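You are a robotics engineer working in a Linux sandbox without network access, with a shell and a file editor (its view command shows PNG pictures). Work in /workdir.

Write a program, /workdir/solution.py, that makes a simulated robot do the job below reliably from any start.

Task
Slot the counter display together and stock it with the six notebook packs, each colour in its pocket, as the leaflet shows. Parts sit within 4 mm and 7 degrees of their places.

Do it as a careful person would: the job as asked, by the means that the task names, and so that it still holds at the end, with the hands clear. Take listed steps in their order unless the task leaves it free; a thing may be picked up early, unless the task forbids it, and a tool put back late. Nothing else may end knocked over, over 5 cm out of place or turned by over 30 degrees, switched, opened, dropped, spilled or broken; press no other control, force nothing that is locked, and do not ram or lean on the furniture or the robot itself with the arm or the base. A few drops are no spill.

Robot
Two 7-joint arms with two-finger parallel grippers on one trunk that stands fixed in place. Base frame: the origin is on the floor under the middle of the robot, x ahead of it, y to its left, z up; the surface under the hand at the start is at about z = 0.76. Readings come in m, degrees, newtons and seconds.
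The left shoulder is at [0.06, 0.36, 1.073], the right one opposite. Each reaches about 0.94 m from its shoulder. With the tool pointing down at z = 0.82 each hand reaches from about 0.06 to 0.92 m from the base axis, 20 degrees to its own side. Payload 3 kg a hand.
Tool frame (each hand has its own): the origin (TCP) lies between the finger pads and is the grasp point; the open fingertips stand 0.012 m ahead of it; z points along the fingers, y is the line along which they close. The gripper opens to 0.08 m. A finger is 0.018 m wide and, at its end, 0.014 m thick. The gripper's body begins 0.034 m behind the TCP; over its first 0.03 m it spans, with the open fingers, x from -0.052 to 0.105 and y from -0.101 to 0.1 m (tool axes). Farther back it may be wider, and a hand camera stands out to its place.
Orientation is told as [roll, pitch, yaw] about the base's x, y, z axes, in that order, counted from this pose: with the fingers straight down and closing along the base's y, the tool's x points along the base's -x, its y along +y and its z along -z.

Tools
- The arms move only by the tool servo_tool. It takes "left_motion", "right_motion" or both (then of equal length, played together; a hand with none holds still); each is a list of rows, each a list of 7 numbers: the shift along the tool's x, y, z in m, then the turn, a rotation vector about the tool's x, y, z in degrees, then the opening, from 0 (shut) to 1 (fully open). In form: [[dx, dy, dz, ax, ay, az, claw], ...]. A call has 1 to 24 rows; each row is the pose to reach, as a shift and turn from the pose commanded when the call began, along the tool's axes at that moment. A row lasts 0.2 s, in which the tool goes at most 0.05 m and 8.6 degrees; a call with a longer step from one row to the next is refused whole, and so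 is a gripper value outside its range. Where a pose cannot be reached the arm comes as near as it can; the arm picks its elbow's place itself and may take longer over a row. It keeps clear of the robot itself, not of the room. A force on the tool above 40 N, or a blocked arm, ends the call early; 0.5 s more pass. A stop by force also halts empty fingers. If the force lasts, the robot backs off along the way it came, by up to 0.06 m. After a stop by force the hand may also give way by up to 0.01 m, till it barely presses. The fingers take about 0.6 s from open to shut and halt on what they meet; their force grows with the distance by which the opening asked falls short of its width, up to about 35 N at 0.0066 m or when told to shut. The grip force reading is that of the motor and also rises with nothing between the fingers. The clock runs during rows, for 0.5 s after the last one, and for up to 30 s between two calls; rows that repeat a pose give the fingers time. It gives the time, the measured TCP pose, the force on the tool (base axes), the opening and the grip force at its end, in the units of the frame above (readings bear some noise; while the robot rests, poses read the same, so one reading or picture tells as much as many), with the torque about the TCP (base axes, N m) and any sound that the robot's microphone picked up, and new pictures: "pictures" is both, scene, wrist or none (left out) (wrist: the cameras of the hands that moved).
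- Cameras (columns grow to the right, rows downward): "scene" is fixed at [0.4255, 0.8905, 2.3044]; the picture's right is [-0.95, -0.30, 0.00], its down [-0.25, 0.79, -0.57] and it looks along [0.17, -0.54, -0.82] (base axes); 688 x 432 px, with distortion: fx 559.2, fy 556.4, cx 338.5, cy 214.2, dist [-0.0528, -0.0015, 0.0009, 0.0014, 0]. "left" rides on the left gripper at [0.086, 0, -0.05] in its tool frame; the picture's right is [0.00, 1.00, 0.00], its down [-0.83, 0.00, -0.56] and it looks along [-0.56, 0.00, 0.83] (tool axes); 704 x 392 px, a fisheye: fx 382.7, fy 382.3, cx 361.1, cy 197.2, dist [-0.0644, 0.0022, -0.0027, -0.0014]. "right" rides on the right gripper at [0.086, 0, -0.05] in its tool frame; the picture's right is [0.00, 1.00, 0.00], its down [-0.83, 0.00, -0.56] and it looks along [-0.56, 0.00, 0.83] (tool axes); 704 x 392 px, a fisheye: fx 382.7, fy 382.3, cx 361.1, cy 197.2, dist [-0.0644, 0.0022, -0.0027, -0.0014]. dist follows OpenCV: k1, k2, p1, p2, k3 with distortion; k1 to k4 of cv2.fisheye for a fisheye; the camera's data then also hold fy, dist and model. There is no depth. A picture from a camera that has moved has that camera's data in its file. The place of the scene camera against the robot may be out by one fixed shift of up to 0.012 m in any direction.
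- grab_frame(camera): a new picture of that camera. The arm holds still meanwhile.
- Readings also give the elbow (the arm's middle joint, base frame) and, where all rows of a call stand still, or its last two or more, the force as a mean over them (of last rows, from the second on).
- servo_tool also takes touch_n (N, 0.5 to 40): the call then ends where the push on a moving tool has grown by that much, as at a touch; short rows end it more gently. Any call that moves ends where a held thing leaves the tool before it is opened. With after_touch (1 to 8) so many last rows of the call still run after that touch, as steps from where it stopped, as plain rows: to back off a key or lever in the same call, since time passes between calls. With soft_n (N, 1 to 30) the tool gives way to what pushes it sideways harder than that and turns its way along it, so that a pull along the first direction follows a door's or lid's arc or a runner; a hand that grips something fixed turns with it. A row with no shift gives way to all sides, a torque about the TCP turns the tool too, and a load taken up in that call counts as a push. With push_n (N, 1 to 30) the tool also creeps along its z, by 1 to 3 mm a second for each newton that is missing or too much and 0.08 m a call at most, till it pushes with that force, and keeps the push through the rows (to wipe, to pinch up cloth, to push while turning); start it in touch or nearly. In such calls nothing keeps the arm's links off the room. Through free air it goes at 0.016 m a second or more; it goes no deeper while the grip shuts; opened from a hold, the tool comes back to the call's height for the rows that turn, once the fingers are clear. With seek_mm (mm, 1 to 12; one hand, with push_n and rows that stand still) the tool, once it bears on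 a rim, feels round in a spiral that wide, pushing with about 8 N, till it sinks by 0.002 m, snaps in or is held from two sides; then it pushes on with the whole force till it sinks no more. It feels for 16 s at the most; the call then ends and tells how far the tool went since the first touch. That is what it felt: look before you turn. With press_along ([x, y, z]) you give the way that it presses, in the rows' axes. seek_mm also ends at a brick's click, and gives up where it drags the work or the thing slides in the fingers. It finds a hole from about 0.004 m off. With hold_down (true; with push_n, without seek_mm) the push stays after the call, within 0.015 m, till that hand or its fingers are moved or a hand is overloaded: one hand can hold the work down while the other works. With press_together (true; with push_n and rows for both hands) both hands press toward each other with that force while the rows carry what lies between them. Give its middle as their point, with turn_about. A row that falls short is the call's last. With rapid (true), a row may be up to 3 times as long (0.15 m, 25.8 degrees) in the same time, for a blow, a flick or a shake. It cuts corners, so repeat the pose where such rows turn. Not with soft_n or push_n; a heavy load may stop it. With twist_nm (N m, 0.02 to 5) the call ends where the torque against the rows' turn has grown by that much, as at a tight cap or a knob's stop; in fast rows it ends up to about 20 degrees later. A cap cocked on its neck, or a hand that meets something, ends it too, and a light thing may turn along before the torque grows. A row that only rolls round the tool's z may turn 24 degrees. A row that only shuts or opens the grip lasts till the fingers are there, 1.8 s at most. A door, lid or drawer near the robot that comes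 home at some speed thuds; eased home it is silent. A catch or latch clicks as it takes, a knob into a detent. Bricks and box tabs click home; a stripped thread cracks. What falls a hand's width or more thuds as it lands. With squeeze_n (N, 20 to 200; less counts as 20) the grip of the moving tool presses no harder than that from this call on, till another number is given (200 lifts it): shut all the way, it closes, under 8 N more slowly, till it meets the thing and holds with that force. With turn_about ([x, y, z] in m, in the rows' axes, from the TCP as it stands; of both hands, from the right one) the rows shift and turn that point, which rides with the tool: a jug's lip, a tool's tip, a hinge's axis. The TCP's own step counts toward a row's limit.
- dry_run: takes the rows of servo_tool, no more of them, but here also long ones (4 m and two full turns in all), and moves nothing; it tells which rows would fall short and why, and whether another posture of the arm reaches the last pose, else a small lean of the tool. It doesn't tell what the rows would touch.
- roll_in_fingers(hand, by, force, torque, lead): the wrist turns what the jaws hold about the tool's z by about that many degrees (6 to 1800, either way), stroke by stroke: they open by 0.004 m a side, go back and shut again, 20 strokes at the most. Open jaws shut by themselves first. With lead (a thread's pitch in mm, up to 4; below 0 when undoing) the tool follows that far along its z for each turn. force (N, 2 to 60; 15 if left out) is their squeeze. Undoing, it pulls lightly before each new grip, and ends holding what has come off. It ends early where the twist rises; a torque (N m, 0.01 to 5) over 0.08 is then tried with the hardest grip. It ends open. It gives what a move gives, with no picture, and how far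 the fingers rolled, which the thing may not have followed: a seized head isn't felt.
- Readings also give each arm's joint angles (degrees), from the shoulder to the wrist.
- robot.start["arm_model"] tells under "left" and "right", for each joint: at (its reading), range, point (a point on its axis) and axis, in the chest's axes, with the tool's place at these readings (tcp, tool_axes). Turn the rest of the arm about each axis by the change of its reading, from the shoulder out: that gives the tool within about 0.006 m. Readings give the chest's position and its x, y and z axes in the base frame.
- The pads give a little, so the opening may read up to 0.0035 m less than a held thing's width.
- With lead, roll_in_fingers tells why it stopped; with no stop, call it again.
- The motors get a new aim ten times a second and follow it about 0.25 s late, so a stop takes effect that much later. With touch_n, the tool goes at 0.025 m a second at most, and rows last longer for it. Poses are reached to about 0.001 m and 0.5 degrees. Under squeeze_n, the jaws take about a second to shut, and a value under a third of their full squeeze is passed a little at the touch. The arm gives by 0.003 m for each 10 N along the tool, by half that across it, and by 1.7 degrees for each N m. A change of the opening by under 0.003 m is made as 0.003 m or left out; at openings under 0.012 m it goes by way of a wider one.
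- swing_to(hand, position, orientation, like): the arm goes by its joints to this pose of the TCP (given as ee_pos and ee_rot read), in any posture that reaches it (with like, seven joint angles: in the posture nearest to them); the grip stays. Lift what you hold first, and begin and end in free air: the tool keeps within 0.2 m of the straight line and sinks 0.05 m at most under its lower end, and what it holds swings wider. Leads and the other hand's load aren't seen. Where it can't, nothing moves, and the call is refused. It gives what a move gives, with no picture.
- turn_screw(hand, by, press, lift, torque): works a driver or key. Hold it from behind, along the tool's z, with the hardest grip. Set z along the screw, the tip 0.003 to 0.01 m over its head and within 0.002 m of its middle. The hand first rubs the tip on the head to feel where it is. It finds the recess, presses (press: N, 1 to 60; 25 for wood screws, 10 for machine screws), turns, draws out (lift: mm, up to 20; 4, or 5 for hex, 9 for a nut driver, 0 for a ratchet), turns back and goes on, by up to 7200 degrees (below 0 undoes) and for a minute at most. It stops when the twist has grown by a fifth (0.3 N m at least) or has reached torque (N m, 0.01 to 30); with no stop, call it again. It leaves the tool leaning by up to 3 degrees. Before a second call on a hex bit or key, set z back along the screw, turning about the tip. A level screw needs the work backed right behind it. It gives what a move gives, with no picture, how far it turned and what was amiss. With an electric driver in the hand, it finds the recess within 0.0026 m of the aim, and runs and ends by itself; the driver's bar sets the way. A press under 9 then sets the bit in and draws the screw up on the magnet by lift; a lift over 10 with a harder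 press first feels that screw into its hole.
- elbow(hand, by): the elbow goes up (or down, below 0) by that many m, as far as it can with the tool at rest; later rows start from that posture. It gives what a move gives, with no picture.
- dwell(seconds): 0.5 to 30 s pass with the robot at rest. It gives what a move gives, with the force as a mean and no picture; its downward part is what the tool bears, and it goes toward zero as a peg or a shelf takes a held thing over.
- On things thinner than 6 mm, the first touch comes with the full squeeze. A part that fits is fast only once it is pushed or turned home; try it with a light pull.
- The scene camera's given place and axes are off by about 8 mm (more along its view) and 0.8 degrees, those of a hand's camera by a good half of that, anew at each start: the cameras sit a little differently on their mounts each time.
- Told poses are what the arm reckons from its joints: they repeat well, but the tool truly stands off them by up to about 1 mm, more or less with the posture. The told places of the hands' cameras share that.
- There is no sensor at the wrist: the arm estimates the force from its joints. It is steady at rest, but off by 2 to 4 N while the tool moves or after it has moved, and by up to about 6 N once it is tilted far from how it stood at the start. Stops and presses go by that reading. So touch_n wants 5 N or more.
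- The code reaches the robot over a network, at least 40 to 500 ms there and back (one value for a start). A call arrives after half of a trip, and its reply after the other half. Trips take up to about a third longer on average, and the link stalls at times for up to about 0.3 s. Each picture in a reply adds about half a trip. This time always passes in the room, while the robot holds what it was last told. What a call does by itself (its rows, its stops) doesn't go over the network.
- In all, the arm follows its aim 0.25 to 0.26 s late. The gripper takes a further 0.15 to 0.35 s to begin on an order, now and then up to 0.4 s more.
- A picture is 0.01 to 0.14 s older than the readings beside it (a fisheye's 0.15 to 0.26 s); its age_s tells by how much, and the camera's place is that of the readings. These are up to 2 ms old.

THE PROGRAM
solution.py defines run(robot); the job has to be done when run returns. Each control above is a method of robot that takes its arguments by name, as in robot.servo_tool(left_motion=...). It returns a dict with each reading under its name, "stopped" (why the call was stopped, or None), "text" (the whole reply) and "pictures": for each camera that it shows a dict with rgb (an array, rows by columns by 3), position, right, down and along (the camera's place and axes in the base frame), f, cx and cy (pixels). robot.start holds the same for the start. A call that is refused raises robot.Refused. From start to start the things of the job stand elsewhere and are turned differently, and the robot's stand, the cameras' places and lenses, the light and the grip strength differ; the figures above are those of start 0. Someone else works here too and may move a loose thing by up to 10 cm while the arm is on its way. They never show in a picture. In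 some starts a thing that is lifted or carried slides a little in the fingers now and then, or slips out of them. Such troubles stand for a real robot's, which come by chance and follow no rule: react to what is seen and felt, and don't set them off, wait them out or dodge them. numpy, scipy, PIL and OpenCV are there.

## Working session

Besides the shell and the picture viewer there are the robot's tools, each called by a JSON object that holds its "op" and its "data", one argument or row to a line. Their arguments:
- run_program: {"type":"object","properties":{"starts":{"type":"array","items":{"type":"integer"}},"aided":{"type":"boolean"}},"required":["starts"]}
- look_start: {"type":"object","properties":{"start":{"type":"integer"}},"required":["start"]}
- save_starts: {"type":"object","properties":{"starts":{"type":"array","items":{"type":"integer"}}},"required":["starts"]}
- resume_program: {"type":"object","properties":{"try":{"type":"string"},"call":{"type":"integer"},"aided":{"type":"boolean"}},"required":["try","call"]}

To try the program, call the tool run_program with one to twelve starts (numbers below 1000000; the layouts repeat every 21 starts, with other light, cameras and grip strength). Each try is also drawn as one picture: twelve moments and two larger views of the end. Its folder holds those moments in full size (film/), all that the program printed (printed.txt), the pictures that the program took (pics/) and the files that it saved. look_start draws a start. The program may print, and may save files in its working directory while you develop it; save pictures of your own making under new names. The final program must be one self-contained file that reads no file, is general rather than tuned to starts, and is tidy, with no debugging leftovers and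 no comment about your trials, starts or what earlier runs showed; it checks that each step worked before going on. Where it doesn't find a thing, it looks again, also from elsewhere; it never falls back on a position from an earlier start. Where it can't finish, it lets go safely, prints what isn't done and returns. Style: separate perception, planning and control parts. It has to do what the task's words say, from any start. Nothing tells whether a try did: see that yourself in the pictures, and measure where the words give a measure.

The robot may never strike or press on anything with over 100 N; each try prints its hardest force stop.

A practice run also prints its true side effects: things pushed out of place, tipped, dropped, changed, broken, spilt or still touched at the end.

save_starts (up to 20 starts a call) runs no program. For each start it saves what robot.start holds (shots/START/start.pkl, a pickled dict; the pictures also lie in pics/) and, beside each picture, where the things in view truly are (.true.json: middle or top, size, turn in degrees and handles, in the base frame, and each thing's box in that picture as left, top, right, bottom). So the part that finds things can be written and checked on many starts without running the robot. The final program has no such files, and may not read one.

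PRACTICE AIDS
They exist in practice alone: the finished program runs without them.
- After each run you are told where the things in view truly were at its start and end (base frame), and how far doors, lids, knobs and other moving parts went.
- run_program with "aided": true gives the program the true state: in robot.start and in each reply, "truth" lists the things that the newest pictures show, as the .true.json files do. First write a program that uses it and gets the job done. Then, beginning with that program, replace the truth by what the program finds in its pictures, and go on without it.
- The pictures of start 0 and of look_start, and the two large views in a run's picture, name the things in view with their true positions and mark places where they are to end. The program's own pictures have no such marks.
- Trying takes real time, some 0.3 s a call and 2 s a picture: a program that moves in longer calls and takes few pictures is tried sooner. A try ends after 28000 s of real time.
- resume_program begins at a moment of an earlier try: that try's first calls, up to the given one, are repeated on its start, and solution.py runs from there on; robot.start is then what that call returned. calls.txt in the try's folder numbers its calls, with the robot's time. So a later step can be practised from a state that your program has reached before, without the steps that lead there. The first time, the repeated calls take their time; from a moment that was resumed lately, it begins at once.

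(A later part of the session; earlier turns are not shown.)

```bash
cd /workdir; sed -n 290,535p src/e_job.py
```

```text
        self.put_down(hand, place)

    def free_hands(self):
        """After a step that went wrong: notes what has left the fingers, and takes empty hands into free air."""
        arms, table = self.arms, self.table
        for hand, hold in list(self.held.items()):
            if hold.part in table.scene():
                self.let_go(hand)
            elif not arms.holds(hand):
                del self.held[hand]
                arms.gripping.discard(hand)
                if not self.held:
                    hold.part.pose = arms.tool(hand) @ inverse(hold.grip)
                    table.lose(hold.part)
        for hand in HANDS:
            if hand not in self.held:
                with suppress(FellShort):
                    for tool in (backed_off(arms.aim[hand], 0.04), raised(backed_off(arms.aim[hand], 0.04), 0.03)):
                        if tool[2, 3] < REST[hand][2, 3] + 0.1:
                            arms.straight(hand, within_reach(hand, tool), 0.015)

    # ---- Sliding things over the table

    def overlook(self, body):
        """A view of the whole of a thing on the table, from the nearer hand."""
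        return self.look_at("left" if body.middle[1] > 0 else "right", body.middle, (25, 50, 0, 75),
                            distances=(0.3, 0.35, 0.4, 0.46), slants=((62, 0), (50, 0)))

    def hover(self, tools):
        """Brings shut hands over these poses. Two hands need their plain postures to come close together."""
        for hand in HANDS:
            if hand not in tools or len(tools) > 1:
                self.rest(hand, afresh=hand in tools)
        for hand, tool in tools.items():
            self.arms.set_opening(hand, 0)
            self.go(hand, raised(tool, 0.05), make_way=False)

    def rise_and_see(self, hands, body, place):
        """Lifts the hands off a thing that they were to slide to that place, and sees how far it came."""
        aim, group, start = self.arms.aim, self.table.group_of(body), body.pose
        self.arms.follow({hand: [raised(aim[hand], lift) for lift in (0.01, 0.04, 0.07)] for hand in hands})
        aim.update({hand: self.arms.tool(hand) for hand in hands})
        place_bodies(group, place)
        views = [self.overlook(body)]
        self.table.track(views, group, start)
        self.locate(body, views)

    def drag(self, body, hand, tools, newtons):
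        """Draws a thing over the table with shut fingertips on its top."""
        arms = self.arms
        self.hover({hand: tools[0]})
        arms.straight(hand, raised(tools[0], 0.008))
        touched = self.lower(hand, 0.016, 6) > 0.001
        start = arms.tool(hand)
        if touched:
            arms.draw(hand, [tool[:3, 3] - tools[0][:3, 3] for tool in tools], newtons)
        shift = pose((arms.tool(hand) - start)[:3, 3] * (1, 1, 0))
        self.rise_and_see([hand], body, come_to_rest(body.shape, shift @ body.pose))

    def nudge(self, part, handy, over_edge=False):
        """Draws a part to a place where it is handy. Tells whether there was a way to."""
        plan = plan_nudge(part, self.table.scene(), handy, over_edge)
        if plan is not None:
            self.drag(part, *plan, 16 if part.kind == "pack" else 6)
        return plan is not None

    def find_corner(self):
        views = []
        for view in self.look_round(np.array([0.42, -0.48, TABLE_Z])):
            views.append(view)
            if len(views) >= 3 and self.table.find_corner(views):
                return
        raise Trouble("the table's edges were not found")

    def make_grippable(self, part, goal):
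        """Draws a loose part to where it can be gripped. One that is too wide for the fingers goes
        partly over the table's edge, if need be by way of another place."""
        handy = functools.partial(plan_pick, goal=goal)
        for _ in range(5):
            if handy(part, self.table.scene()):
                return
            if too_wide(part):
                if TABLE.pose is AMPLE_TABLE:
                    self.find_corner()
                moved = self.nudge(part, handy, True) or self.nudge(part, functools.partial(plan_nudge, handy=handy, over_edge=True))
            else:
                moved = self.nudge(part, handy)
            if not moved:
                return


class Job(Handling):
    """The leaflet's steps, and what has to be made ready for them."""

    def __init__(self, robot):
        super().__init__(robot)
        self.steps = leaflet()
        self.site, self.homes = None, {}

    # ---- Making room

    def frame_at_site(self):
        return [Body("plinth", self.site), *self.table.display[1:],
                *(Body(step.name, self.site @ step.place) for step in self.steps_left()
                  if step.name == "panel" or step.name in BOARD_HEIGHT)]

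    def clear_away(self, zone):
        """Sets aside the risers that stand in the zone, or where they could not be gripped later."""
        table, frame, left = self.table, self.frame_at_site(), []

        def fine(riser, others):
            place = next(step.place for step in self.steps if step.name == riser.kind)
            pocket = Goal(riser, self.site @ place, frame, POCKETED[riser.kind])
            return room_for(riser, riser.pose, zone)[0] >= 0.02 and plan_grasp(riser, others + frame, pocket) is not None

        def goals_for(riser):
            others = table.scene(without=[riser])
            low, high = sorted(rack[0].pose[1, 3] for rack in table.racks[:2])
            spots = table_spots(riser.middle, (low - 0.115, high + 0.25))
            rooms = room_for(riser, spots, [*others, *frame, *zone])
            for margin, (spot, room) in itertools.product((0.05, 0.025), zip(spots, rooms)):
                if room >= margin and fine(Body(riser.kind, spot), others):
                    yield Goal(riser, spot, others)

        for _ in range(12):
            risers = [part for part, in table.loose if "riser" in part.kind and part not in left
                      and not fine(part, table.scene(without=[part, *table.display]))]
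            if not risers:
                return
            free = [riser for riser in risers if plan_grasp(riser, table.scene())]
            riser = max(free or risers, key=lambda body: body.middle[2])
            if not free and riser.pose[2, 2] > 0.99 and self.nudge(riser, functools.partial(plan_grasp, least=0.008)):
                continue
            goals = itertools.tee(itertools.islice(goals_for(riser), 40))
            goal = next(itertools.chain((goal for goal in goals[0] if plan_grasp(riser, table.scene(), goal)), goals[1]), None)
            if goal is not None:
                self.put_down(*self.pick(riser, goal))
            elif room_for(riser, riser.pose, zone)[0] >= 0.005:
                left.append(riser)
            else:
                raise Trouble(f"there is no room for the {riser.name}")
        raise Trouble("the risers could not be set aside")

    def bring_plinth(self):
        """Turns the plinth to face the robot, and slides it to where both hands reach all of it."""
        table, plinth = self.table, self.table.display[0]
        self.site = plan_site(plinth, table.racked)
        for attempt in range(14):
            slack = 1 + attempt // 9
            facing = abs(turn_to(plinth.pose, self.site)) < slack * SITE_TURN
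            goal = self.site if facing else pose(-TURNING_ROOM * EX) @ self.site
            distance = gap_between(plinth.pose, goal)[0]
            if facing and distance < slack * SITE_SHIFT:
                self.site = plinth.pose
                return
            self.clear_away(swept_by(plinth, goal))
            if attempt == 0:
                self.locate(plinth, [self.overlook(plinth)])
            if distance > (0.1 if facing else 0.035) or not self.carry_plinth(goal):
                self.drag_plinth(goal)
        raise Trouble("the plinth could not be brought within reach")

    def drag_plinth(self, goal):
        display = self.table.display
        plan = plan_drag(display[0], goal, self.table.scene(without=display))
        if plan is None:
            raise Trouble("no hand gets at the plinth")
        self.drag(display[0], *plan, 16)

    def carry_plinth(self, goal):
        """Takes the plinth some way between both hands, with risers set aside for them. Tells whether there was a way."""
        arms, table, plinth = self.arms, self.table, self.table.display[0]
        plan = plan_carry(plinth, goal, table.racked)
        if plan is None:
            return False
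        paths, place = plan
        if any(len(free_run(hand, path, table.scene(without=[plinth]))) < len(path) for hand, path in paths.items()):
            hands = [body for path in paths.values() for tool in path for body in hand_bodies(tool, 0)]
            self.clear_away(swept_by(plinth, goal) + hands)
        self.hover({hand: path[0] for hand, path in paths.items()})
        down = {hand: [raised(path[0], lift) for lift in np.linspace(0.045, 0, 10)] for hand, path in paths.items()}
        if not arms.follow(down, touch_n=10):
            arms.follow(paths)
        self.rise_and_see(HANDS, plinth, place)
        return True

    def calibrate(self):
        plinth, views = self.table.display[0], []
        for hand in HANDS:
            for bearing, distance in ((0, 0.24), (85, 0.3), (160, 0.24), (60, 0.2)):
                views.append(self.look_at(hand, plinth.middle, (bearing, bearing - 20, bearing + 20),
                                          distances=distance + np.array([0, 0.04, 0.08, 0.14]), slants=((60, 0),)))
        self.locate(plinth, views)
        if self.table.calibrate(views, [self.table.display]) < 0.75:
            raise Trouble("the cameras do not agree on the plinth")
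        self.table.slack = 0.0005

    def fixtures(self, rack):
        """The things round a rack that cannot be set aside."""
        return [body for group in (self.table.display, *self.table.racks) if group is not rack for body in group]

    def slide_rack(self, rack, place):
        """Slides a rack over the table by one of the parts in it."""
        self.clear_away([Body(rack[0].kind, place)])
        hand = self.take(lambda: plan_handle(rack, place, self.table.scene(without=rack)), rack[0].name)
        motion = place @ inverse(rack[0].pose)
        self.arms.follow({hand: leg(hand, self.arms.aim[hand], motion @ self.arms.aim[hand], 0.005, 2)})
        self.let_go(hand)
        self.rise_and_see([hand], rack[0], place)

    def pull_rack(self, rack):
        place = plan_pull(rack, self.homes.setdefault(rack[0], rack[0].pose), self.fixtures(rack))
        if place is not None:
            self.slide_rack(rack, place)

    def return_racks(self):
        """A rack goes back as soon as its far parts are out."""
        for rack in self.table.racks[:2]:
            home = self.homes.get(rack[0], rack[0].pose)
            if rack[1:] and gap_between(rack[0].pose, home)[0] > 0.03 and all_handy(rack, home, self.fixtures(rack)):
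                self.slide_rack(rack, home)

    # ---- Fitting a part

    def goal_for(self, part, step):
        table = self.table
        return Goal(part, table.display[0].pose @ step.place, table.scene(), POCKETED.get(part.kind, 0.0))

    def grasp_for(self, part, step, scene=None):
        return plan_grasp(part, scene or self.table.scene(), self.goal_for(part, step))

    def choose(self, step):
        """The handiest part for the step; of the panels, the foremost."""
        parts = [part for part in self.table.scene(without=self.table.display) if part.name == step.name]
        return min(parts, key=lambda part: (part.kind != "panel" and cost_of(self.grasp_for(part, step)), part.middle[0]))

    def make_handy(self, step):
        """Makes room round a part that has no plain grasp, or draws its rack nearer. The near post
        is the handle of the stand, and so it waits till the far one is in reach."""
        table, part = self.table, step.part
        group = table.group_of(part)
        if group in table.loose:
            if plan_pick(part, table.scene(), self.goal_for(part, step)) is None:
                self.clear_away([Body("reach", pose(part.middle), Shape().block(0.2, 0.2, 0.1, -0.1))])
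            return
        for wanted in group[1:] if part.kind == "post" else [part]:
```

```bash
cd /workdir; bash dev/L.sh 069 44 0 3000 170 | head -70; grep -n "def plan_aside" -A28 src/c_planning.py
```

```text
[ 875 1751.8] ===== fit purple pack
[ 886 1773.6] corner True (321.0 -597.0 760.0 | 0.00 0.00 0.00)
[ 886 1773.6] nudge pack (611.1 -282.0 800.3 | -89.99 0.43 -147.79) (True,)
[ 886 1773.6] drag pack right 14 (641.0 -361.9 826.7 | 0.00 0.00 0.00) (536.6 -560.0 826.7 | 0.00 0.00 0.00)
[ 890 1782.6] . {} STOP row 2 (right hand): the force on the tool passed its limit a r [ 0.6447 -0.3604 0.8769] F[0.6, 2.5, 6.1] w0.0
[ 890 1782.6] Trouble: the right hand was stopped in row 2 (right hand): the force on the tool passed its limit at 63 N ; the commanded pose is now the measured one
[ 890 1782.6] TRAVEL FAIL right (641.1 -361.9 877.3 | -0.12 -0.03 -0.00) -> (641.0 -361.9 834.7 | 0.00 0.00 -0.00) at (644.7 -360.4 876.9 | -2.60 -0.90 -0.30) q [119.3, -
[ 890 1782.6] RECOVER
[ 895 1788.6] ===== fit purple pack
[ 896 1791.7] nudge pack (611.1 -282.0 800.3 | -89.99 0.43 -147.79) (True,)
[ 896 1791.7] drag pack right 14 (641.0 -361.9 826.7 | 0.00 0.00 0.00) (536.6 -560.0 826.7 | 0.00 0.00 0.00)
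[ 900 1801.7] . {} STOP row 2 (right hand): the force on the tool passed its limit a r [ 0.6446 -0.3605 0.8774] F[0.2, 0.6, 5.7] w0.0
[ 900 1801.7] Trouble: the right hand was stopped in row 2 (right hand): the force on the tool passed its limit at 50 N ; the commanded pose is now the measured one
[ 900 1801.7] TRAVEL FAIL right (641.1 -361.6 877.2 | -0.24 -0.09 0.09) -> (641.0 -361.9 834.7 | 0.00 0.00 0.00) at (644.6 -360.5 877.4 | -1.90 -0.70 0.10) q [120.4, -43.
[ 900 1801.7] RECOVER
[ 904 1806.6] ===== fit purple pack
[ 905 1809.7] nudge pack (611.1 -282.0 800.3 | -89.99 0.43 -147.79) (True,)
[ 905 1809.7] drag pack right 14 (641.0 -361.9 826.7 | 0.00 0.00 0.00) (536.6 -560.0 826.7 | 0.00 0.00 0.00)
[ 908 1818.8] . {} STOP row 2 (right hand): the force on the tool passed its limit a r [ 0.6447 -0.3608 0.8778] F[0.3, 1.4, 5.2] w0.0
[ 908 1818.8] Trouble: the right hand was stopped in row 2 (right hand): the force on the tool passed its limit at 49 N ; the commanded pose is now the measured one
[ 908 1818.8] TRAVEL FAIL right (641.3 -361.9 877.3 | -0.09 -0.06 0.03) -> (641.0 -361.9 834.7 | 0.00 0.00 0.00) at (644.7 -360.8 877.8 | -1.60 -0.80 -0.20) q [121.0, -42
[ 908 1818.8] RECOVER
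[ 913 1824.5] ===== fit purple pack
[ 914 1827.6] nudge pack (611.1 -282.0 800.3 | -89.99 0.43 -147.79) (True,)
[ 914 1827.6] drag pack right 14 (641.0 -361.9 826.7 | 0.00 0.00 0.00) (536.6 -560.0 826.7 | 0.00 0.00 0.00)
[ 918 1837.5] . {} STOP row 2 (right hand): the force on the tool passed its limit a r [ 0.6436 -0.3609 0.8773] F[-0.3, -0.3, 4.2] w0.0
[ 918 1837.5] Trouble: the right hand was stopped in row 2 (right hand): the force on the tool passed its limit at 50 N ; the commanded pose is now the measured one
[ 918 1837.5] TRAVEL FAIL right (641.1 -361.8 877.2 | -0.18 -0.12 0.09) -> (641.0 -361.9 834.7 | 0.00 0.00 -0.00) at (643.6 -360.9 877.3 | -2.00 -0.90 0.10) q [121.9, -41
[ 918 1837.5] RECOVER
[ 922 1842.4] ===== fit purple pack
[ 924 1846.6] nudge pack (611.1 -282.0 800.3 | -89.99 0.43 -147.79) (True,)
[ 924 1846.6] drag pack right 14 (641.0 -361.9 826.7 | 0.00 0.00 0.00) (536.6 -560.0 826.7 | 0.00 0.00 0.00)
[ 926 1854.8] . {} STOP row 14 (right hand): the force on the tool passed its limit r [ 0.6417 -0.3612 0.8791] F[1.1, 1.2, 1.3] w0.0
[ 926 1854.8] Trouble: the right hand was stopped in row 14 (right hand): the force on the tool passed its limit at 40 N ; the commanded pose is now the measured one
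[ 926 1854.8] TRAVEL FAIL right (380.1 -570.0 1060.0 | 0.06 0.12 -0.09) -> (641.0 -361.9 876.7 | 0.00 0.00 0.00) at (641.7 -361.2 879.1 | 0.10 0.80 -0.30) q [35.2, -57.2,
[ 926 1854.8] GAVE UP on purple pack the right hand was stopped in row 14 (right hand): the force on the tool passed its limit at 40 N ; the commanded pose is now the mea
[ 933 1865.3] ===== fit post
[ 937 1874.9] confirm post stand True (1.56 -1.49 0.00 | 0.00 0.00 -0.48) sup 0.89
[ 937 1874.9] part post True (-0.07 -0.05 -0.00 | -0.02 0.00 0.02) sup 0.78
[ 940 1883.2] . {'t': 8.0} r [ 0.8707 -0.3406 0.9916] F[1.2, 0.4, 0.6] w0.0248
[ 945 1888.8] close_on post right (-7.0 0.0 227.5 | 0.00 12.00 -180.00) tool (871.4 -341.1 991.5 | 0.03 12.00 -168.60) True w 0.0137
[ 945 1888.8] lift post right
[ 951 1899.1] confirm plinth False (0.00 0.00 0.00 | 0.00 0.00 0.00) sup 0.30
[ 953 1902.8] find_again plinth False (-0.00 -0.00 0.00 | 0.00 -0.00 -0.00)
[ 953 1902.8] Trouble: the plinth is lost
[ 953 1902.8] RECOVER
[ 955 1910.3] ===== fit post
[ 959 1914.3] confirm plinth False (0.00 0.00 0.00 | 0.00 0.00 0.00) sup 0.28
[ 961 1917.9] find_again plinth False (0.00 0.00 0.00 | 0.00 0.00 -0.00)
[ 961 1917.9] Trouble: the plinth is lost
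[ 961 1917.9] RECOVER
[ 963 1925.8] ===== fit post
[ 967 1929.7] confirm plinth False (0.00 0.00 0.00 | 0.00 0.00 0.00) sup 0.31
[ 969 1933.5] find_again plinth False (-0.00 -0.00 0.00 | 0.00 -0.00 0.00)
[ 969 1933.5] Trouble: the plinth is lost
[ 969 1933.5] RECOVER
[ 971 1941.0] ===== fit post
[ 975 1945.0] confirm plinth False (0.00 0.00 0.00 | 0.00 0.00 0.00) sup 0.28
[ 977 1948.8] find_again plinth False (0.00 -0.00 -0.00 | 0.00 0.00 -0.00)
[ 977 1948.8] Trouble: the plinth is lost
[ 977 1948.8] RECOVER
[ 979 1956.5] ===== fit post
[ 983 1960.5] confirm plinth False (0.00 0.00 0.00 | 0.00 0.00 0.00) sup 0.29
[ 985 1964.3] find_again plinth False (-0.00 0.00 -0.00 | 0.00 0.00 -0.00)
[ 985 1964.3] Trouble: the plinth is lost
[ 985 1964.3] GAVE UP on post the plinth is lost
[ 989 1976.0] Trouble: there is no room to put the post down
[ 989 1976.0] ===== fit post
[ 989 1976.0] Trouble: there is no room to put the post down
[ 989 1976.0] RECOVER
708:def plan_aside(hold, held, scene):
709-    """A free spot for a part that is held in that pose, with its lowest face on the table."""
710-    level = come_to_rest(hold.part.shape, held)
711-    middle = apply(level, hold.part.shape.middle)
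712-    places = np.array(table_spots(middle, (-0.6, 0.6))) @ pose((-middle[0], -middle[1], -TABLE_Z)) @ level
713-    rooms = room_for(hold.part, places, scene)
714-    return next((place for margin in (0.055, 0.02) for place in places[rooms >= margin]
715-                 if usable([hold], place, scene)), None)
716-
717-
718-SMALL_PULL, SMALL_TURN = 0.04, 20.0             # well short of putting a rack out of place
719-
720-
721-def plan_pull(rack, home, scene):
722-    """Where a rack is to be drawn so that its parts can be taken. The board rack goes back to its
723-    home later; the others stay, and are drawn only a little."""
724-    base, origin, yaw = rack[0], home[:3, 3], yaw_of(home)
725-    if base.kind == "post stand":
726-        way = unit((SHOULDER["left" if origin[1] > 0 else "right"] - origin) * (1, 1, 0))
727-        turn = np.clip(wrap(np.degrees(np.arctan2(way[1], way[0])) + 90 - yaw, 180), -SMALL_TURN, SMALL_TURN)
728-        places = (pose(origin + way * SMALL_PULL * shift, yaw + turn * share)
729-                  for shift in (1, 0.75, 0.5) for share in (1, 0.5, 0))
730-    else:
731-        pulls = np.arange(0.025, 0.24, 0.01) if base.kind == "board rack" else (0.03, SMALL_PULL)
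732-        places = (home @ pose((0, -pull, 0)) for spare in (0.03, 0.012, 0.002) for pull in pulls
733-                  if all_handy(rack, home @ pose((0, spare - pull, 0)), scene))
734-    place = next((place for place in places if room_for(base, place, scene)[0] >= 0.008
735-                  and plan_handle(rack, place, scene)), base.pose)
736-    distance, angle = gap_between(base.pose, place)
```

View /workdir/runs/069_start44/film.png

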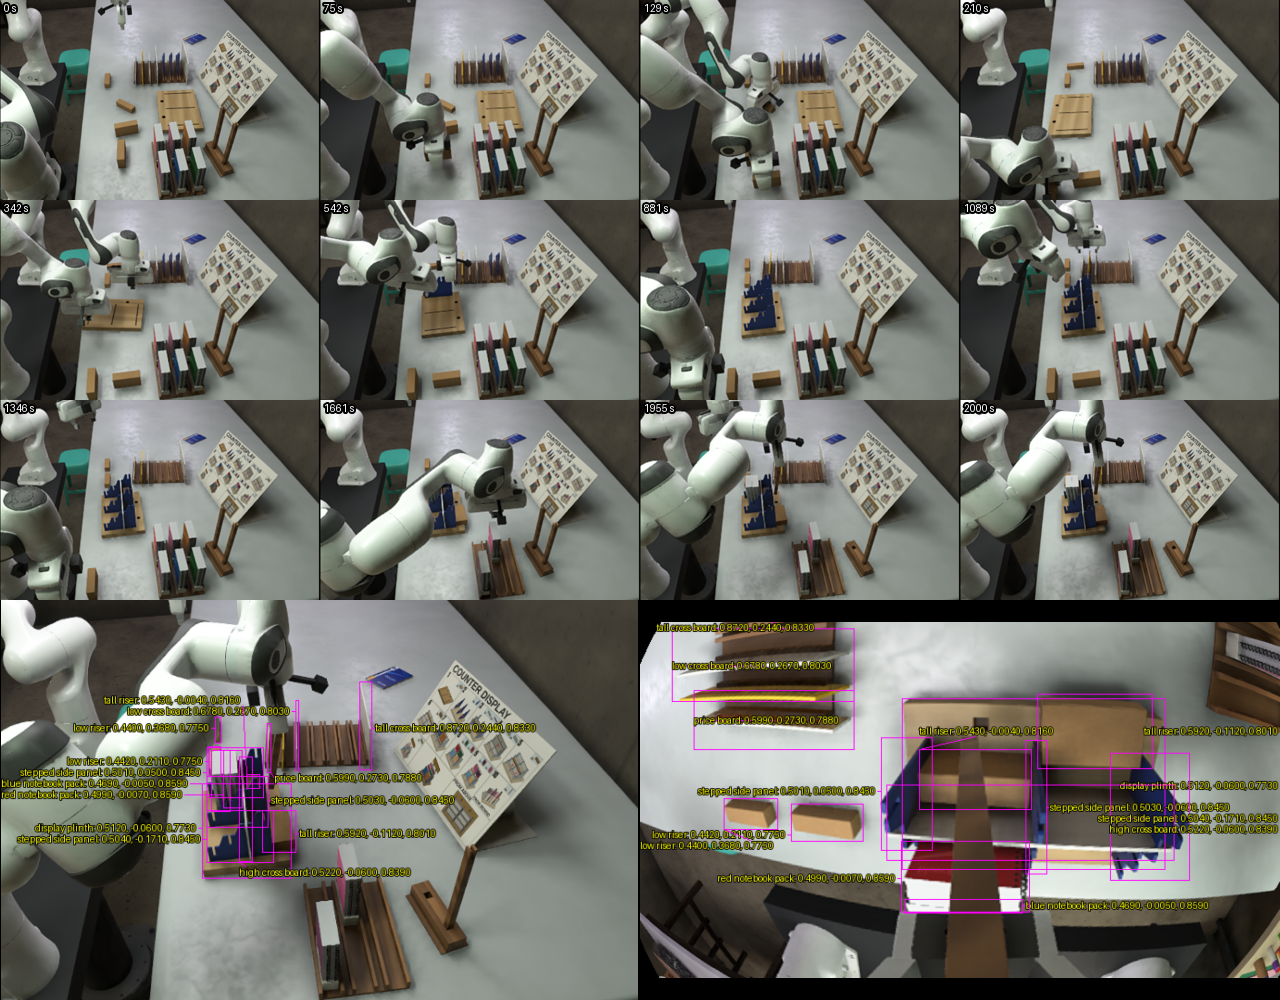

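```bash
cd /workdir; cat dev/lib.py | head -80; ls runs/069_start44/*.pkl; cat src/c_planning.py | sed -n 1,330p
```

```text
import sys, pickle, time, glob
import numpy as np
np.set_printoptions(precision=4,suppress=True,linewidth=200)
src="".join(open(f).read() for f in sorted(glob.glob("/workdir/src/[a-e]*_*.py")))
exec(compile(src,'solution','exec'))
def mkview(p,mount=np.eye(4)):
    T=np.eye(4); T[:3,3],T[:3,:3]=p['ee']; far=pose((0,0,5))
    h=p['hand']; o='left' if h=='right' else 'right'
    return View(p,h,mount,{h:T,o:far},{h:p['width'],o:0.08})
def overlay(view,bodies,scene,sc=2,crop=None,match=True):
    im=cv2.resize(np.ascontiguousarray(view.rgb[:,:,::-1]),None,fx=sc,fy=sc,interpolation=cv2.INTER_CUBIC)
    for l in outlines([view],bodies,scene,2000):
        px=view.project(l.points); ok=l.borne_out()
        for (u,v),o in zip(px,ok):
            cv2.circle(im,(int(((u+.5)*sc-.5)*16),int(((v+.5)*sc-.5)*16)),14,(0,255,0) if o else (255,0,255),-1,cv2.LINE_AA,4)
    return np.ascontiguousarray(im[::-1,::-1])
def mosaic(ims,nc,fn='/workdir/v/a.png'):
    ims=list(ims)
    while len(ims)%nc: ims.append(ims[0]*0)
    cv2.imwrite(fn,np.vstack([np.hstack(ims[i:i+nc]) for i in range(0,len(ims),nc)]))
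def at(kind,contents,place):
    g=loaded(kind,contents); place_bodies(g,place); return g
import json, os
_CAM=np.eye(4); _CAM[:3,:3]=np.array([[0,1,0],[-0.829,0,-0.559],[-0.559,0,0.829]]).T; _CAM[:3,3]=[0.086,0,-0.05]; _CAM=rigid(_CAM)
class _U(pickle.Unpickler):
    def persistent_load(s,i): return SHAPES[i[1:]] if i[0]=='S' else None if i=='R' else globals()[i[1:]]
def rundir(run): return sorted(glob.glob(f'/workdir/runs/{run}*'))[0]
def load_state(run,call):
    fs=sorted(glob.glob(rundir(run)+'/state_*.pkl')); f=[x for x in fs if int(os.path.basename(x)[6:10])<=call][-1]
    return _U(open(f,'rb')).load()
def picfile(run,call):
    d=rundir(run)
    files=sorted((f for f in glob.glob(d+'/pics/*.png') if not os.path.basename(f).startswith('000_')),key=lambda f:int(os.path.basename(f).split('_')[0]))
    grabs=[int(l.split()[0]) for l in open(d+'/calls.txt') if 'grab_frame' in l]
    n=min(len(files),len(grabs))
    return files[-n:][int(np.argmin([abs(g-call) for g in grabs[-n:]]))]
def view_of(run,call,mounts,width=0.08):
    f=picfile(run,call); p=json.load(open(f[:-4]+'.json')); p['rgb']=cv2.imread(f)[:,:,::-1].copy()
    h='left' if 'left' in os.path.basename(f) else 'right'; T=np.eye(4); T[:3,:3]=np.array([p['right'],p['down'],p['along']]).T; T[:3,3]=p['position']
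    return View(p,h,mounts[h],{h:rigid(T)@inverse(_CAM),OTHER[h]:pose((0,0,5))},{h:width,OTHER[h]:0.08})
def fmt(T):
    e=Rotation.from_matrix(T[:3,:3]).as_euler('xyz',degrees=True); return '(%.1f %.1f %.1f | %.2f %.2f %.2f)'%(*(T[:3,3]*1e3),*e)
def dd(a,b):
    s=pose_step(inverse(a)@b); return '(%.2f %.2f %.2f | %.2f %.2f %.2f)'%(*(s[:3]*1e3),*s[3:])
def grabs(run,a,b): return [int(l.split()[0]) for l in open(rundir(run)+'/calls.txt') if 'grab_frame' in l and a<int(l.split()[0])<=b]
def stages(run): return [(int(os.path.basename(f)[6:10]),os.path.basename(f)[11:-4]) for f in sorted(glob.glob(rundir(run)+'/state_*.pkl'))]
runs/069_start44/state_0875_fit_purple_pack.pkl
runs/069_start44/state_0895_fit_purple_pack.pkl
runs/069_start44/state_0904_fit_purple_pack.pkl
runs/069_start44/state_0913_fit_purple_pack.pkl
runs/069_start44/state_0922_fit_purple_pack.pkl
runs/069_start44/state_0933_fit_post.pkl
runs/069_start44/state_0955_fit_post.pkl
runs/069_start44/state_0963_fit_post.pkl
runs/069_start44/state_0971_fit_post.pkl
runs/069_start44/state_0979_fit_post.pkl
runs/069_start44/state_0989_fit_post.pkl
runs/069_start44/state_0993_fit_header.pkl


# ======================================================================================
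# PLANNING
# ======================================================================================

DOWN = np.diag([-1.0, 1.0, -1.0, 1.0])          # the tool with its fingers straight down
SIDE = {"left": 1, "right": -1}
OTHER = {"left": "right", "right": "left"}
SHOULDER = {hand: np.array([0.06, 0.36 * SIDE[hand], 1.073]) for hand in HANDS}
UPPER_ARM, FOREARM, FOREARM_KINK, WRIST_OFFSET, WRIST_TO_TCP = 0.3266, 0.3928, 12.0, 0.088, 0.207
LONGEST_STRETCH, SHORTEST_STRETCH, FARTHEST_ACROSS = 0.711, 0.24, 0.22
TWIST_MIDDLE, TWIST_SPAN = -45.0, 157.0         # of the last joint
MOST_BEND, MOST_ROLL = 135.0, 115.0             # between forearm and tool, and about the forearm
STEEPEST = 67.0                                 # the tool's tilt near to things
STAND_OFF = 0.065                               # of a hand that looks at what it is about to grip
APPROACH = (0, 0.015, 0.03, STAND_OFF)          # where its room is checked on the way in
HOOK_APPROACH = (0, 0.02, 0.04)
WAY_IN = 0.008                                  # from fingertips to a part, when they begin to feel their way
HANDS_APART, WRISTS_APART, ARMS_APART = 0.025, 0.2, 0.05
CAMERA_IN_TOOL, CAMERA_DIP = np.array([0.086, 0, -0.05]), 56.0


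def tool_pose(position, yaw=0.0, pitch=0.0):
    return pose(position, yaw, pitch) @ DOWN


def backed_off(tool, distance):
    return tool @ pose((0, 0, -distance))


def dot(first, second):
    return (first * second).sum(-1, keepdims=True)


def tilt_of(tools):
    """How far the fingers point away from straight down."""
    return np.degrees(np.arccos(np.clip(-tools[..., 2, 2], -1, 1)))


class Wrist:
    """How an arm with its elbow up holds the tool, or each of several tools."""

    def __init__(self, hand, tools):
        axis = tools[..., :3, 2]
        forearm = flange = tools[..., :3, 3] - WRIST_TO_TCP * axis - SHOULDER[hand]
        for _ in range(2):
            out = unit(forearm - dot(forearm, axis) * axis)
            centre = flange - WRIST_OFFSET * out
            length = np.sqrt(dot(centre, centre))
            cosine = (length ** 2 + FOREARM ** 2 - UPPER_ARM ** 2) / (2 * length * FOREARM)
            droop = np.arccos(np.clip(cosine, -1, 1)) + np.radians(FOREARM_KINK)
            under = unit(centre * centre[..., 2:] / length ** 2 - EZ)
            forearm = centre / length * np.cos(droop) + under * np.sin(droop)
        twist = np.degrees(np.arctan2(-dot(out, tools[..., :3, 1]), -dot(out, tools[..., :3, 0])))[..., 0]
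        self.stretch, self.twist = length[..., 0], wrap(SIDE[hand] * twist - TWIST_MIDDLE)
        self.bend = np.degrees(np.arccos(np.clip(dot(forearm, axis)[..., 0], -1, 1)))
        self.roll = np.degrees(np.arccos(np.clip(dot(unit(np.cross(forearm, axis)), unit(np.cross(EZ, centre)))[..., 0], -1, 1)))
        self.forearm, inward = np.zeros(tools.shape), SIDE[hand] * np.cross(axis, out)
        self.forearm[..., :3, :] = np.stack([np.cross(inward, forearm), inward, forearm, centre + SHOULDER[hand]], -1)
        self.forearm[..., 3, 3] = 1


def reaches(hand, tools):
    wrist = Wrist(hand, tools)
    easy = (tilt_of(tools) < 8) | (wrist.roll <= np.minimum(4 * wrist.bend - 45, MOST_ROLL)) & (wrist.bend <= MOST_BEND)
    return (easy & (SHORTEST_STRETCH <= wrist.stretch) & (wrist.stretch <= LONGEST_STRETCH)
            & (np.abs(wrist.twist) <= TWIST_SPAN) & (SIDE[hand] * wrist.forearm[..., 1, 3] >= -FARTHEST_ACROSS))


def within_reach(hand, tool):
    """The pose, drawn toward the shoulder as far as the arm's length demands."""
    for _ in range(6):
        excess = Wrist(hand, tool).stretch - LONGEST_STRETCH
        if excess <= 0:
            break
        tool = pose(unit((SHOULDER[hand] - tool[:3, 3]) * (1, 1, 0)) * (excess + 0.0003)) @ tool
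    return tool


def leg(hand, start, end, step=0.04, turn=7.5):
    """Poses along a straight line, with the tool turning the way round that the wrist can go."""
    def coordinates(tool):
        tilt = unit(np.cross(-EZ, tool[:3, 2])) * tilt_of(tool)
        out = tool[:3, 3] - SHOULDER[hand]
        middle = np.degrees(np.arctan2(out[1], out[0])) + TWIST_MIDDLE * SIDE[hand]
        yaw = yaw_of(step_pose([0, 0, 0, *-tilt]) @ tool @ DOWN)
        return np.r_[tool[:3, 3], tilt[:2], middle + wrap(yaw - middle)]

    first, change = coordinates(start), coordinates(end) - coordinates(start)
    if gap_between(start, end)[1] < 10:
        change[5] = wrap(change[5])
    count = int(max(np.linalg.norm(change[:3]) / step, np.linalg.norm(change[3:]) / turn)) + 1
    return [step_pose([*values[:5], 0]) @ pose(yaw=values[5]) @ DOWN
            for values in (first + change * (i + 1) / count for i in range(count))]


def box_gaps(first, second, poses):
    """For each pose of the first boxes in the frame of the second, a lower bound of their
    distance, from the axes that may separate them. Boxes come as (lows, highs)."""
    turns = poses[:, :3, :3]
    own, eye = turns.transpose(0, 2, 1), np.broadcast_to(np.eye(3), turns.shape)
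    mixed = np.cross(eye[:, :, None], own[:, None] + (1e-7, 2e-7, 3e-7)).reshape(-1, 9, 3)
    axes = np.concatenate([eye, own, unit(mixed)], axis=1)
    middles = (first[0] + first[1]) / 2 @ own + poses[:, None, :3, 3]
    at_first = axes @ middles.transpose(0, 2, 1)
    half_first = np.abs(axes @ turns) @ (first[1] - first[0]).T / 2
    at_second, half_second = axes @ (second[0] + second[1]).T / 2, np.abs(axes) @ (second[1] - second[0]).T / 2
    gaps = np.abs(at_first[..., None] - at_second[:, :, None]) - half_first[..., None] - half_second[:, :, None]
    return gaps.max(1).min((1, 2))


def clearance(movers, poses, scene, most=0.06):
    """For each pose, the room between the scene and the bodies that ride in that pose's frame."""
    poses = np.reshape(poses, (-1, 4, 4))
    room = np.full(len(poses), most)
    for mover, body in itertools.product(movers, scene):
        relative = inverse(body.pose) @ poses @ mover.pose
        middles = relative[:, :3, :3] @ mover.shape.middle + relative[:, :3, 3]
        outside = np.maximum(np.abs(middles - body.shape.middle) - body.shape.size / 2, 0)
        near = np.linalg.norm(outside, axis=1) - np.linalg.norm(mover.shape.size) / 2 < room
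        if near.any():
            gaps = box_gaps((mover.shape.lows, mover.shape.highs), (body.shape.lows, body.shape.highs),
                            relative[near])
            room[near] = np.minimum(room[near], gaps)
    return room


def arm_room(hand, tools, scene):
    """The room that the forearm has, with the tool in each of these poses."""
    return clearance([Body("forearm", np.eye(4), LOWER_ARM)], Wrist(hand, np.array(tools)).forearm, scene, 0.02)


def arms_apart(*tools):
    """The room between the two arms, for each pair of poses of the left tool and the right one."""
    links = [((Body("forearm", np.eye(4), LOWER_ARM), Wrist(hand, poses).forearm), (Body("palm", np.eye(4), PALM), poses))
             for hand, poses in zip(HANDS, tools)]
    return np.min([clearance([left], np.linalg.inv(at_right) @ at_left, [right], 0.1)
                   for (left, at_left), (right, at_right) in itertools.product(*links)], axis=0)


def room_for(body, places, scene, most=0.06):
    """The room that a body would have in each of these places."""
    return clearance([Body(body.kind, np.eye(4), body.shape)], places, scene, most)


def hand_movers(opening, hold=None):
    """The bodies that ride with a tool: the hand, and what it holds."""
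    movers = hand_bodies(np.eye(4), opening)
    return movers + [Body(hold.part.kind, inverse(hold.grip))] if hold else movers


def route(hand, start, goal, movers, scene):
    """Up, across and down, at the lowest height that leaves enough room. Returns the poses and that room."""
    floor, scene = max(start[2, 3], goal[2, 3]), [*scene, TABLE]
    at_start, at_goal = clearance(movers, [start, goal], scene)
    wanted, best = min(0.04, 0.9 * at_goal), None
    for height in np.arange(floor, max(1.33, floor + 0.01), 0.02):
        corners = [start, *(within_reach(hand, raised(end, height - end[2, 3])) for end in (start, goal)), goal]
        pairs = list(zip(corners, corners[1:]))
        up, across, down = (clearance(movers, leg(hand, *pair, 0.012, 4), scene).min() for pair in pairs)
        up -= min(at_start, 0)
        room = min(across, wanted) + 3 * min(up, down, 0)
        if best is None or room > best[0] + 0.002:
            best = room, min(across, up, down), pairs
        if room >= wanted or across >= wanted and up < 0:
            break
    _, room, pairs = best
    path = [tool for pair in pairs if max(gap_between(*pair)) > 1e-4 for tool in leg(hand, *pair)]
    return [within_reach(hand, tool) for tool in path[:-1]] + [goal], room


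def way_out(part, tool, movers, scene):
    """The shift that lifts a gripped part from among the things round it."""
    axes = [axis * np.sign(axis[2]) for axis in part.pose[:3, :3].T]
    ways = [way for way in (*axes, EZ, -tool[:3, 2]) if way[2] > 0.5]

    def room_along(start, way):
        path = [pose(way * lift) @ start for lift in np.arange(0.006, 0.12, 0.008)]
        return np.minimum(clearance(movers, path, scene), 0.001).mean()

    way = max(ways, key=lambda way: room_along(tool, way) + 0.0005 * way[2])
    lifts = np.arange(0.035, 0.13, 0.015)
    return way * next((lift for lift in lifts if room_along(pose(way * lift) @ tool, EZ) > 0), lifts[-1])


def lift_for(movers, tool, scene, room):
    """How far the tool has to be raised till its bodies have that much room."""
    lifts = np.arange(0, 0.3, 0.001)
    enough = clearance(movers, [raised(tool, lift) for lift in lifts], scene, room + 0.001) >= room
    return lifts[np.argmax(enough)]


class Grasp:
    """A way to take a part: the hand, the tool's pose in the part's frame, the width between
    the fingers and how far they reach down the part's sides; once it is chosen, also the part.
    Where the part has to be tipped up first, the hook is the open hand under its edge, and the
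    tool goes from there through the poses of the tipping."""

    def __init__(self, hand, grip, width, depth, cost):
        self.hand, self.grip, self.width, self.depth, self.cost = hand, grip, width, depth, cost
        self.part, self.first_grip, self.hook, self.tipping = None, grip, None, None

    @property
    def stand_off(self):
        """The tool's pose from which the hand has a last look at the part."""
        return backed_off(self.grip, STAND_OFF) if self.hook is None else backed_off(self.hook.grip, HOOK_APPROACH[-1])

    @property
    def gape(self):
        """How far the fingers open round the part."""
        return min(FULL_OPENING, self.width + (0.006 if self.width == PACK_THICKNESS else 0.011))

    @property
    def flat_grip(self):
        """The grip as the pads allow it: the part lies flat between them, and can only slide and turn there."""
        return self.first_grip @ step_pose(pose_step(inverse(self.first_grip) @ self.grip) * (1, 0, 1, 0, 1, 0))

    def changed(self, **values):
        grasp = copy.copy(self)
        vars(grasp).update(values)
        return grasp


def both_ways(*values):
    return sorted({sign * value for value in values for sign in (-1, 1)})


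# The plain grips on an upright part: places along its top edge, depths of the fingertips under
# that edge, and turns of the tool about its closing line. Deep grips bear a part that slides a little.
PLAIN_GRIPS = {
    "panel": ((NOTCH_AT[-1],), (0.04, 0.032, 0.024), (0,)),
    **dict.fromkeys([*BOARD_HEIGHT, "header"],
                    (both_ways(0, 0.035, 0.05, 0.058, 0.068), (0.04, 0.032, 0.024, 0.018, 0.013), (0,))),
    "low riser": (both_ways(0, 0.015, 0.03), (0.024, 0.013), both_ways(0, 20)),
    "tall riser": (both_ways(0, 0.015, 0.03), (0.04, 0.026, 0.013), both_ways(0, 20)),
    "pack": (both_ways(0, 0.012, 0.024, 0.034), (0.036, 0.027, 0.0175), both_ways(0, 15, 30)),
    "post": (both_ways(0, 0.007), (0.04, 0.024), both_ways(*range(0, 70, 6))),
}


def grasps_along(shape, frame, width, alongs, depths, pitches):
    """The grasps over one side of a part. The frame's z points out of that side, its y is the closing line."""
    found = []
    for along, depth, pitch, yaw in itertools.product(alongs, depths, pitches, (0, 180)):
        grip = frame @ tool_pose((along, 0, FINGER_TIP - depth)) @ pose(pitch=pitch, yaw=yaw)
        sight = inverse(grip) @ pose(shape.middle)
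        poor_view = sight[0, 3] > 0.002
        lever = np.linalg.norm(np.cross(grip[:3, 3] - shape.middle, frame[:3, 2]))
        found.append(Grasp(None, grip, width, depth, 20 * lever - 100 * depth + abs(pitch) / 20 + 2 * poor_view))
    rooms = clearance(hand_movers(found[0].gape), [grasp.grip for grasp in found], [Body("part", np.eye(4), shape)])
    return [grasp.changed(hand=hand) for grasp, room in zip(found, rooms) if room > 0.0003 for hand in HANDS]


@functools.cache
def plain_grasps(kind):
    shape = SHAPES[kind]
    return grasps_along(shape, pose(shape.size * EZ), PACK_THICKNESS if kind == "pack" else shape.size[1], *PLAIN_GRIPS[kind])


def pinches(kind):
    """The blocks of a part that fit between the fingers, each with the axis along which they close."""
    shape = SHAPES[kind]
    low, high = shape.lows.min(0), shape.highs.max(0)
    if kind == "pack":
        return [(shape.lows[1] * (1, 1, 0), shape.highs[1], 1)]
    found = [(low, high, axis) for axis in range(3) if shape.size[axis] < FULL_OPENING - 0.004]
    if kind == "panel":
        found.append((low, np.array([2 * NOTCH_AT[0] - low[0], high[1], BOARD_HEIGHT["price board"] + SLOT_DEPTH]), 2))
    return found


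def side_frames(low, high, closing):
    """The four sides of a block round its closing line: each one's frame, its length, and the depth under it."""
    size, axes = high - low, np.eye(3)
    for out in (sign * axes[axis] for axis in range(3) if axis != closing for sign in (1, -1)):
        frame = pose((low + high + out * size) / 2)
        frame[:3, :3] = np.transpose([np.cross(axes[closing], out), axes[closing], out])
        yield frame, np.abs(frame[:3, 0]) @ size, np.abs(out) @ size


@functools.cache
def all_grasps(kind):
    """The grasps for a part that lies in any pose."""
    shape, found = SHAPES[kind], []
    for low, high, closing in pinches(kind):
        for frame, length, room in side_frames(low, high, closing):
            span = max(0.0, length / 2 - 0.012)
            alongs = np.linspace(-span, span, 1 + 2 * round(span / 0.024))
            depths = (0.002, 0.008) if room <= PLATE else [d for d in (0.012, 0.024, 0.038) if d < room + 0.011]
            pitches = both_ways(0, 15, 30) if room <= PLATE else both_ways(0, 20, 40, 60)
            found += grasps_along(shape, frame, round((high - low)[closing], 4), alongs, depths, pitches)
    on_part = [np.any(np.all((shape.lows - 0.003 < point) & (point < shape.highs + 0.003), axis=1))
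               for point in (apply(grasp.grip, (0, 0, FINGER_TIP - min(grasp.depth / 2, 0.009))) for grasp in found)]
    found = list(itertools.compress(found, on_part))
    return plain_grasps(kind) + [grasp.changed(cost=grasp.cost + 1.5 + 3 * (abs(grasp.grip[2, 1]) > 0.5)) for grasp in found]


def hold_for(part, grasp):
    """The opening to ask for and the hardest squeeze: the risers are light cartons."""
    if "riser" in part.kind:
        return grasp.width - 0.004, 20
    return 0.0, 24 if grasp.width == PACK_THICKNESS else 200


def in_reach(options, place):
    """The grasps with which their hands can come to the part there, hold it and lift it a little."""
    found = []
    for hand in HANDS:
        own = [grasp for grasp in options if grasp.hand == hand]
        tools = place @ np.reshape([grasp.grip for grasp in own], (-1, 4, 4))
        outside = tools @ step_pose(np.outer([-grasp.depth - WAY_IN for grasp in own], np.eye(6)[2]))
        able = (reaches(hand, tools) & reaches(hand, raised(tools, 0.035)) & reaches(hand, outside)
                & (tilt_of(tools) <= STEEPEST))
        strain = 3 * np.maximum(Wrist(hand, tools).stretch - 0.5, 0) + np.maximum(tilt_of(tools) - 30, 0) / 15
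        found += [own[i].changed(cost=own[i].cost + strain[i]) for i in np.flatnonzero(able)]
    return found


def with_room(options, place, scene, backs=(0,), least=0.0015, ample=0.0075):
    """The grasps whose hands have room there, and on the last stretch of their way in; the best first."""
    for back in backs:
        found = []
        for gape in {grasp.gape for grasp in options}:
            own = [grasp for grasp in options if grasp.gape == gape]
            tools = backed_off(place @ np.array([grasp.grip for grasp in own]), back)
            rooms = clearance(hand_movers(gape if back < STAND_OFF else FULL_OPENING), tools, scene, ample)
            found += [grasp.changed(cost=grasp.cost + (back == 0) * 200 * (ample - room))
                      for grasp, room in zip(own, rooms) if room >= least]
        options = found
```

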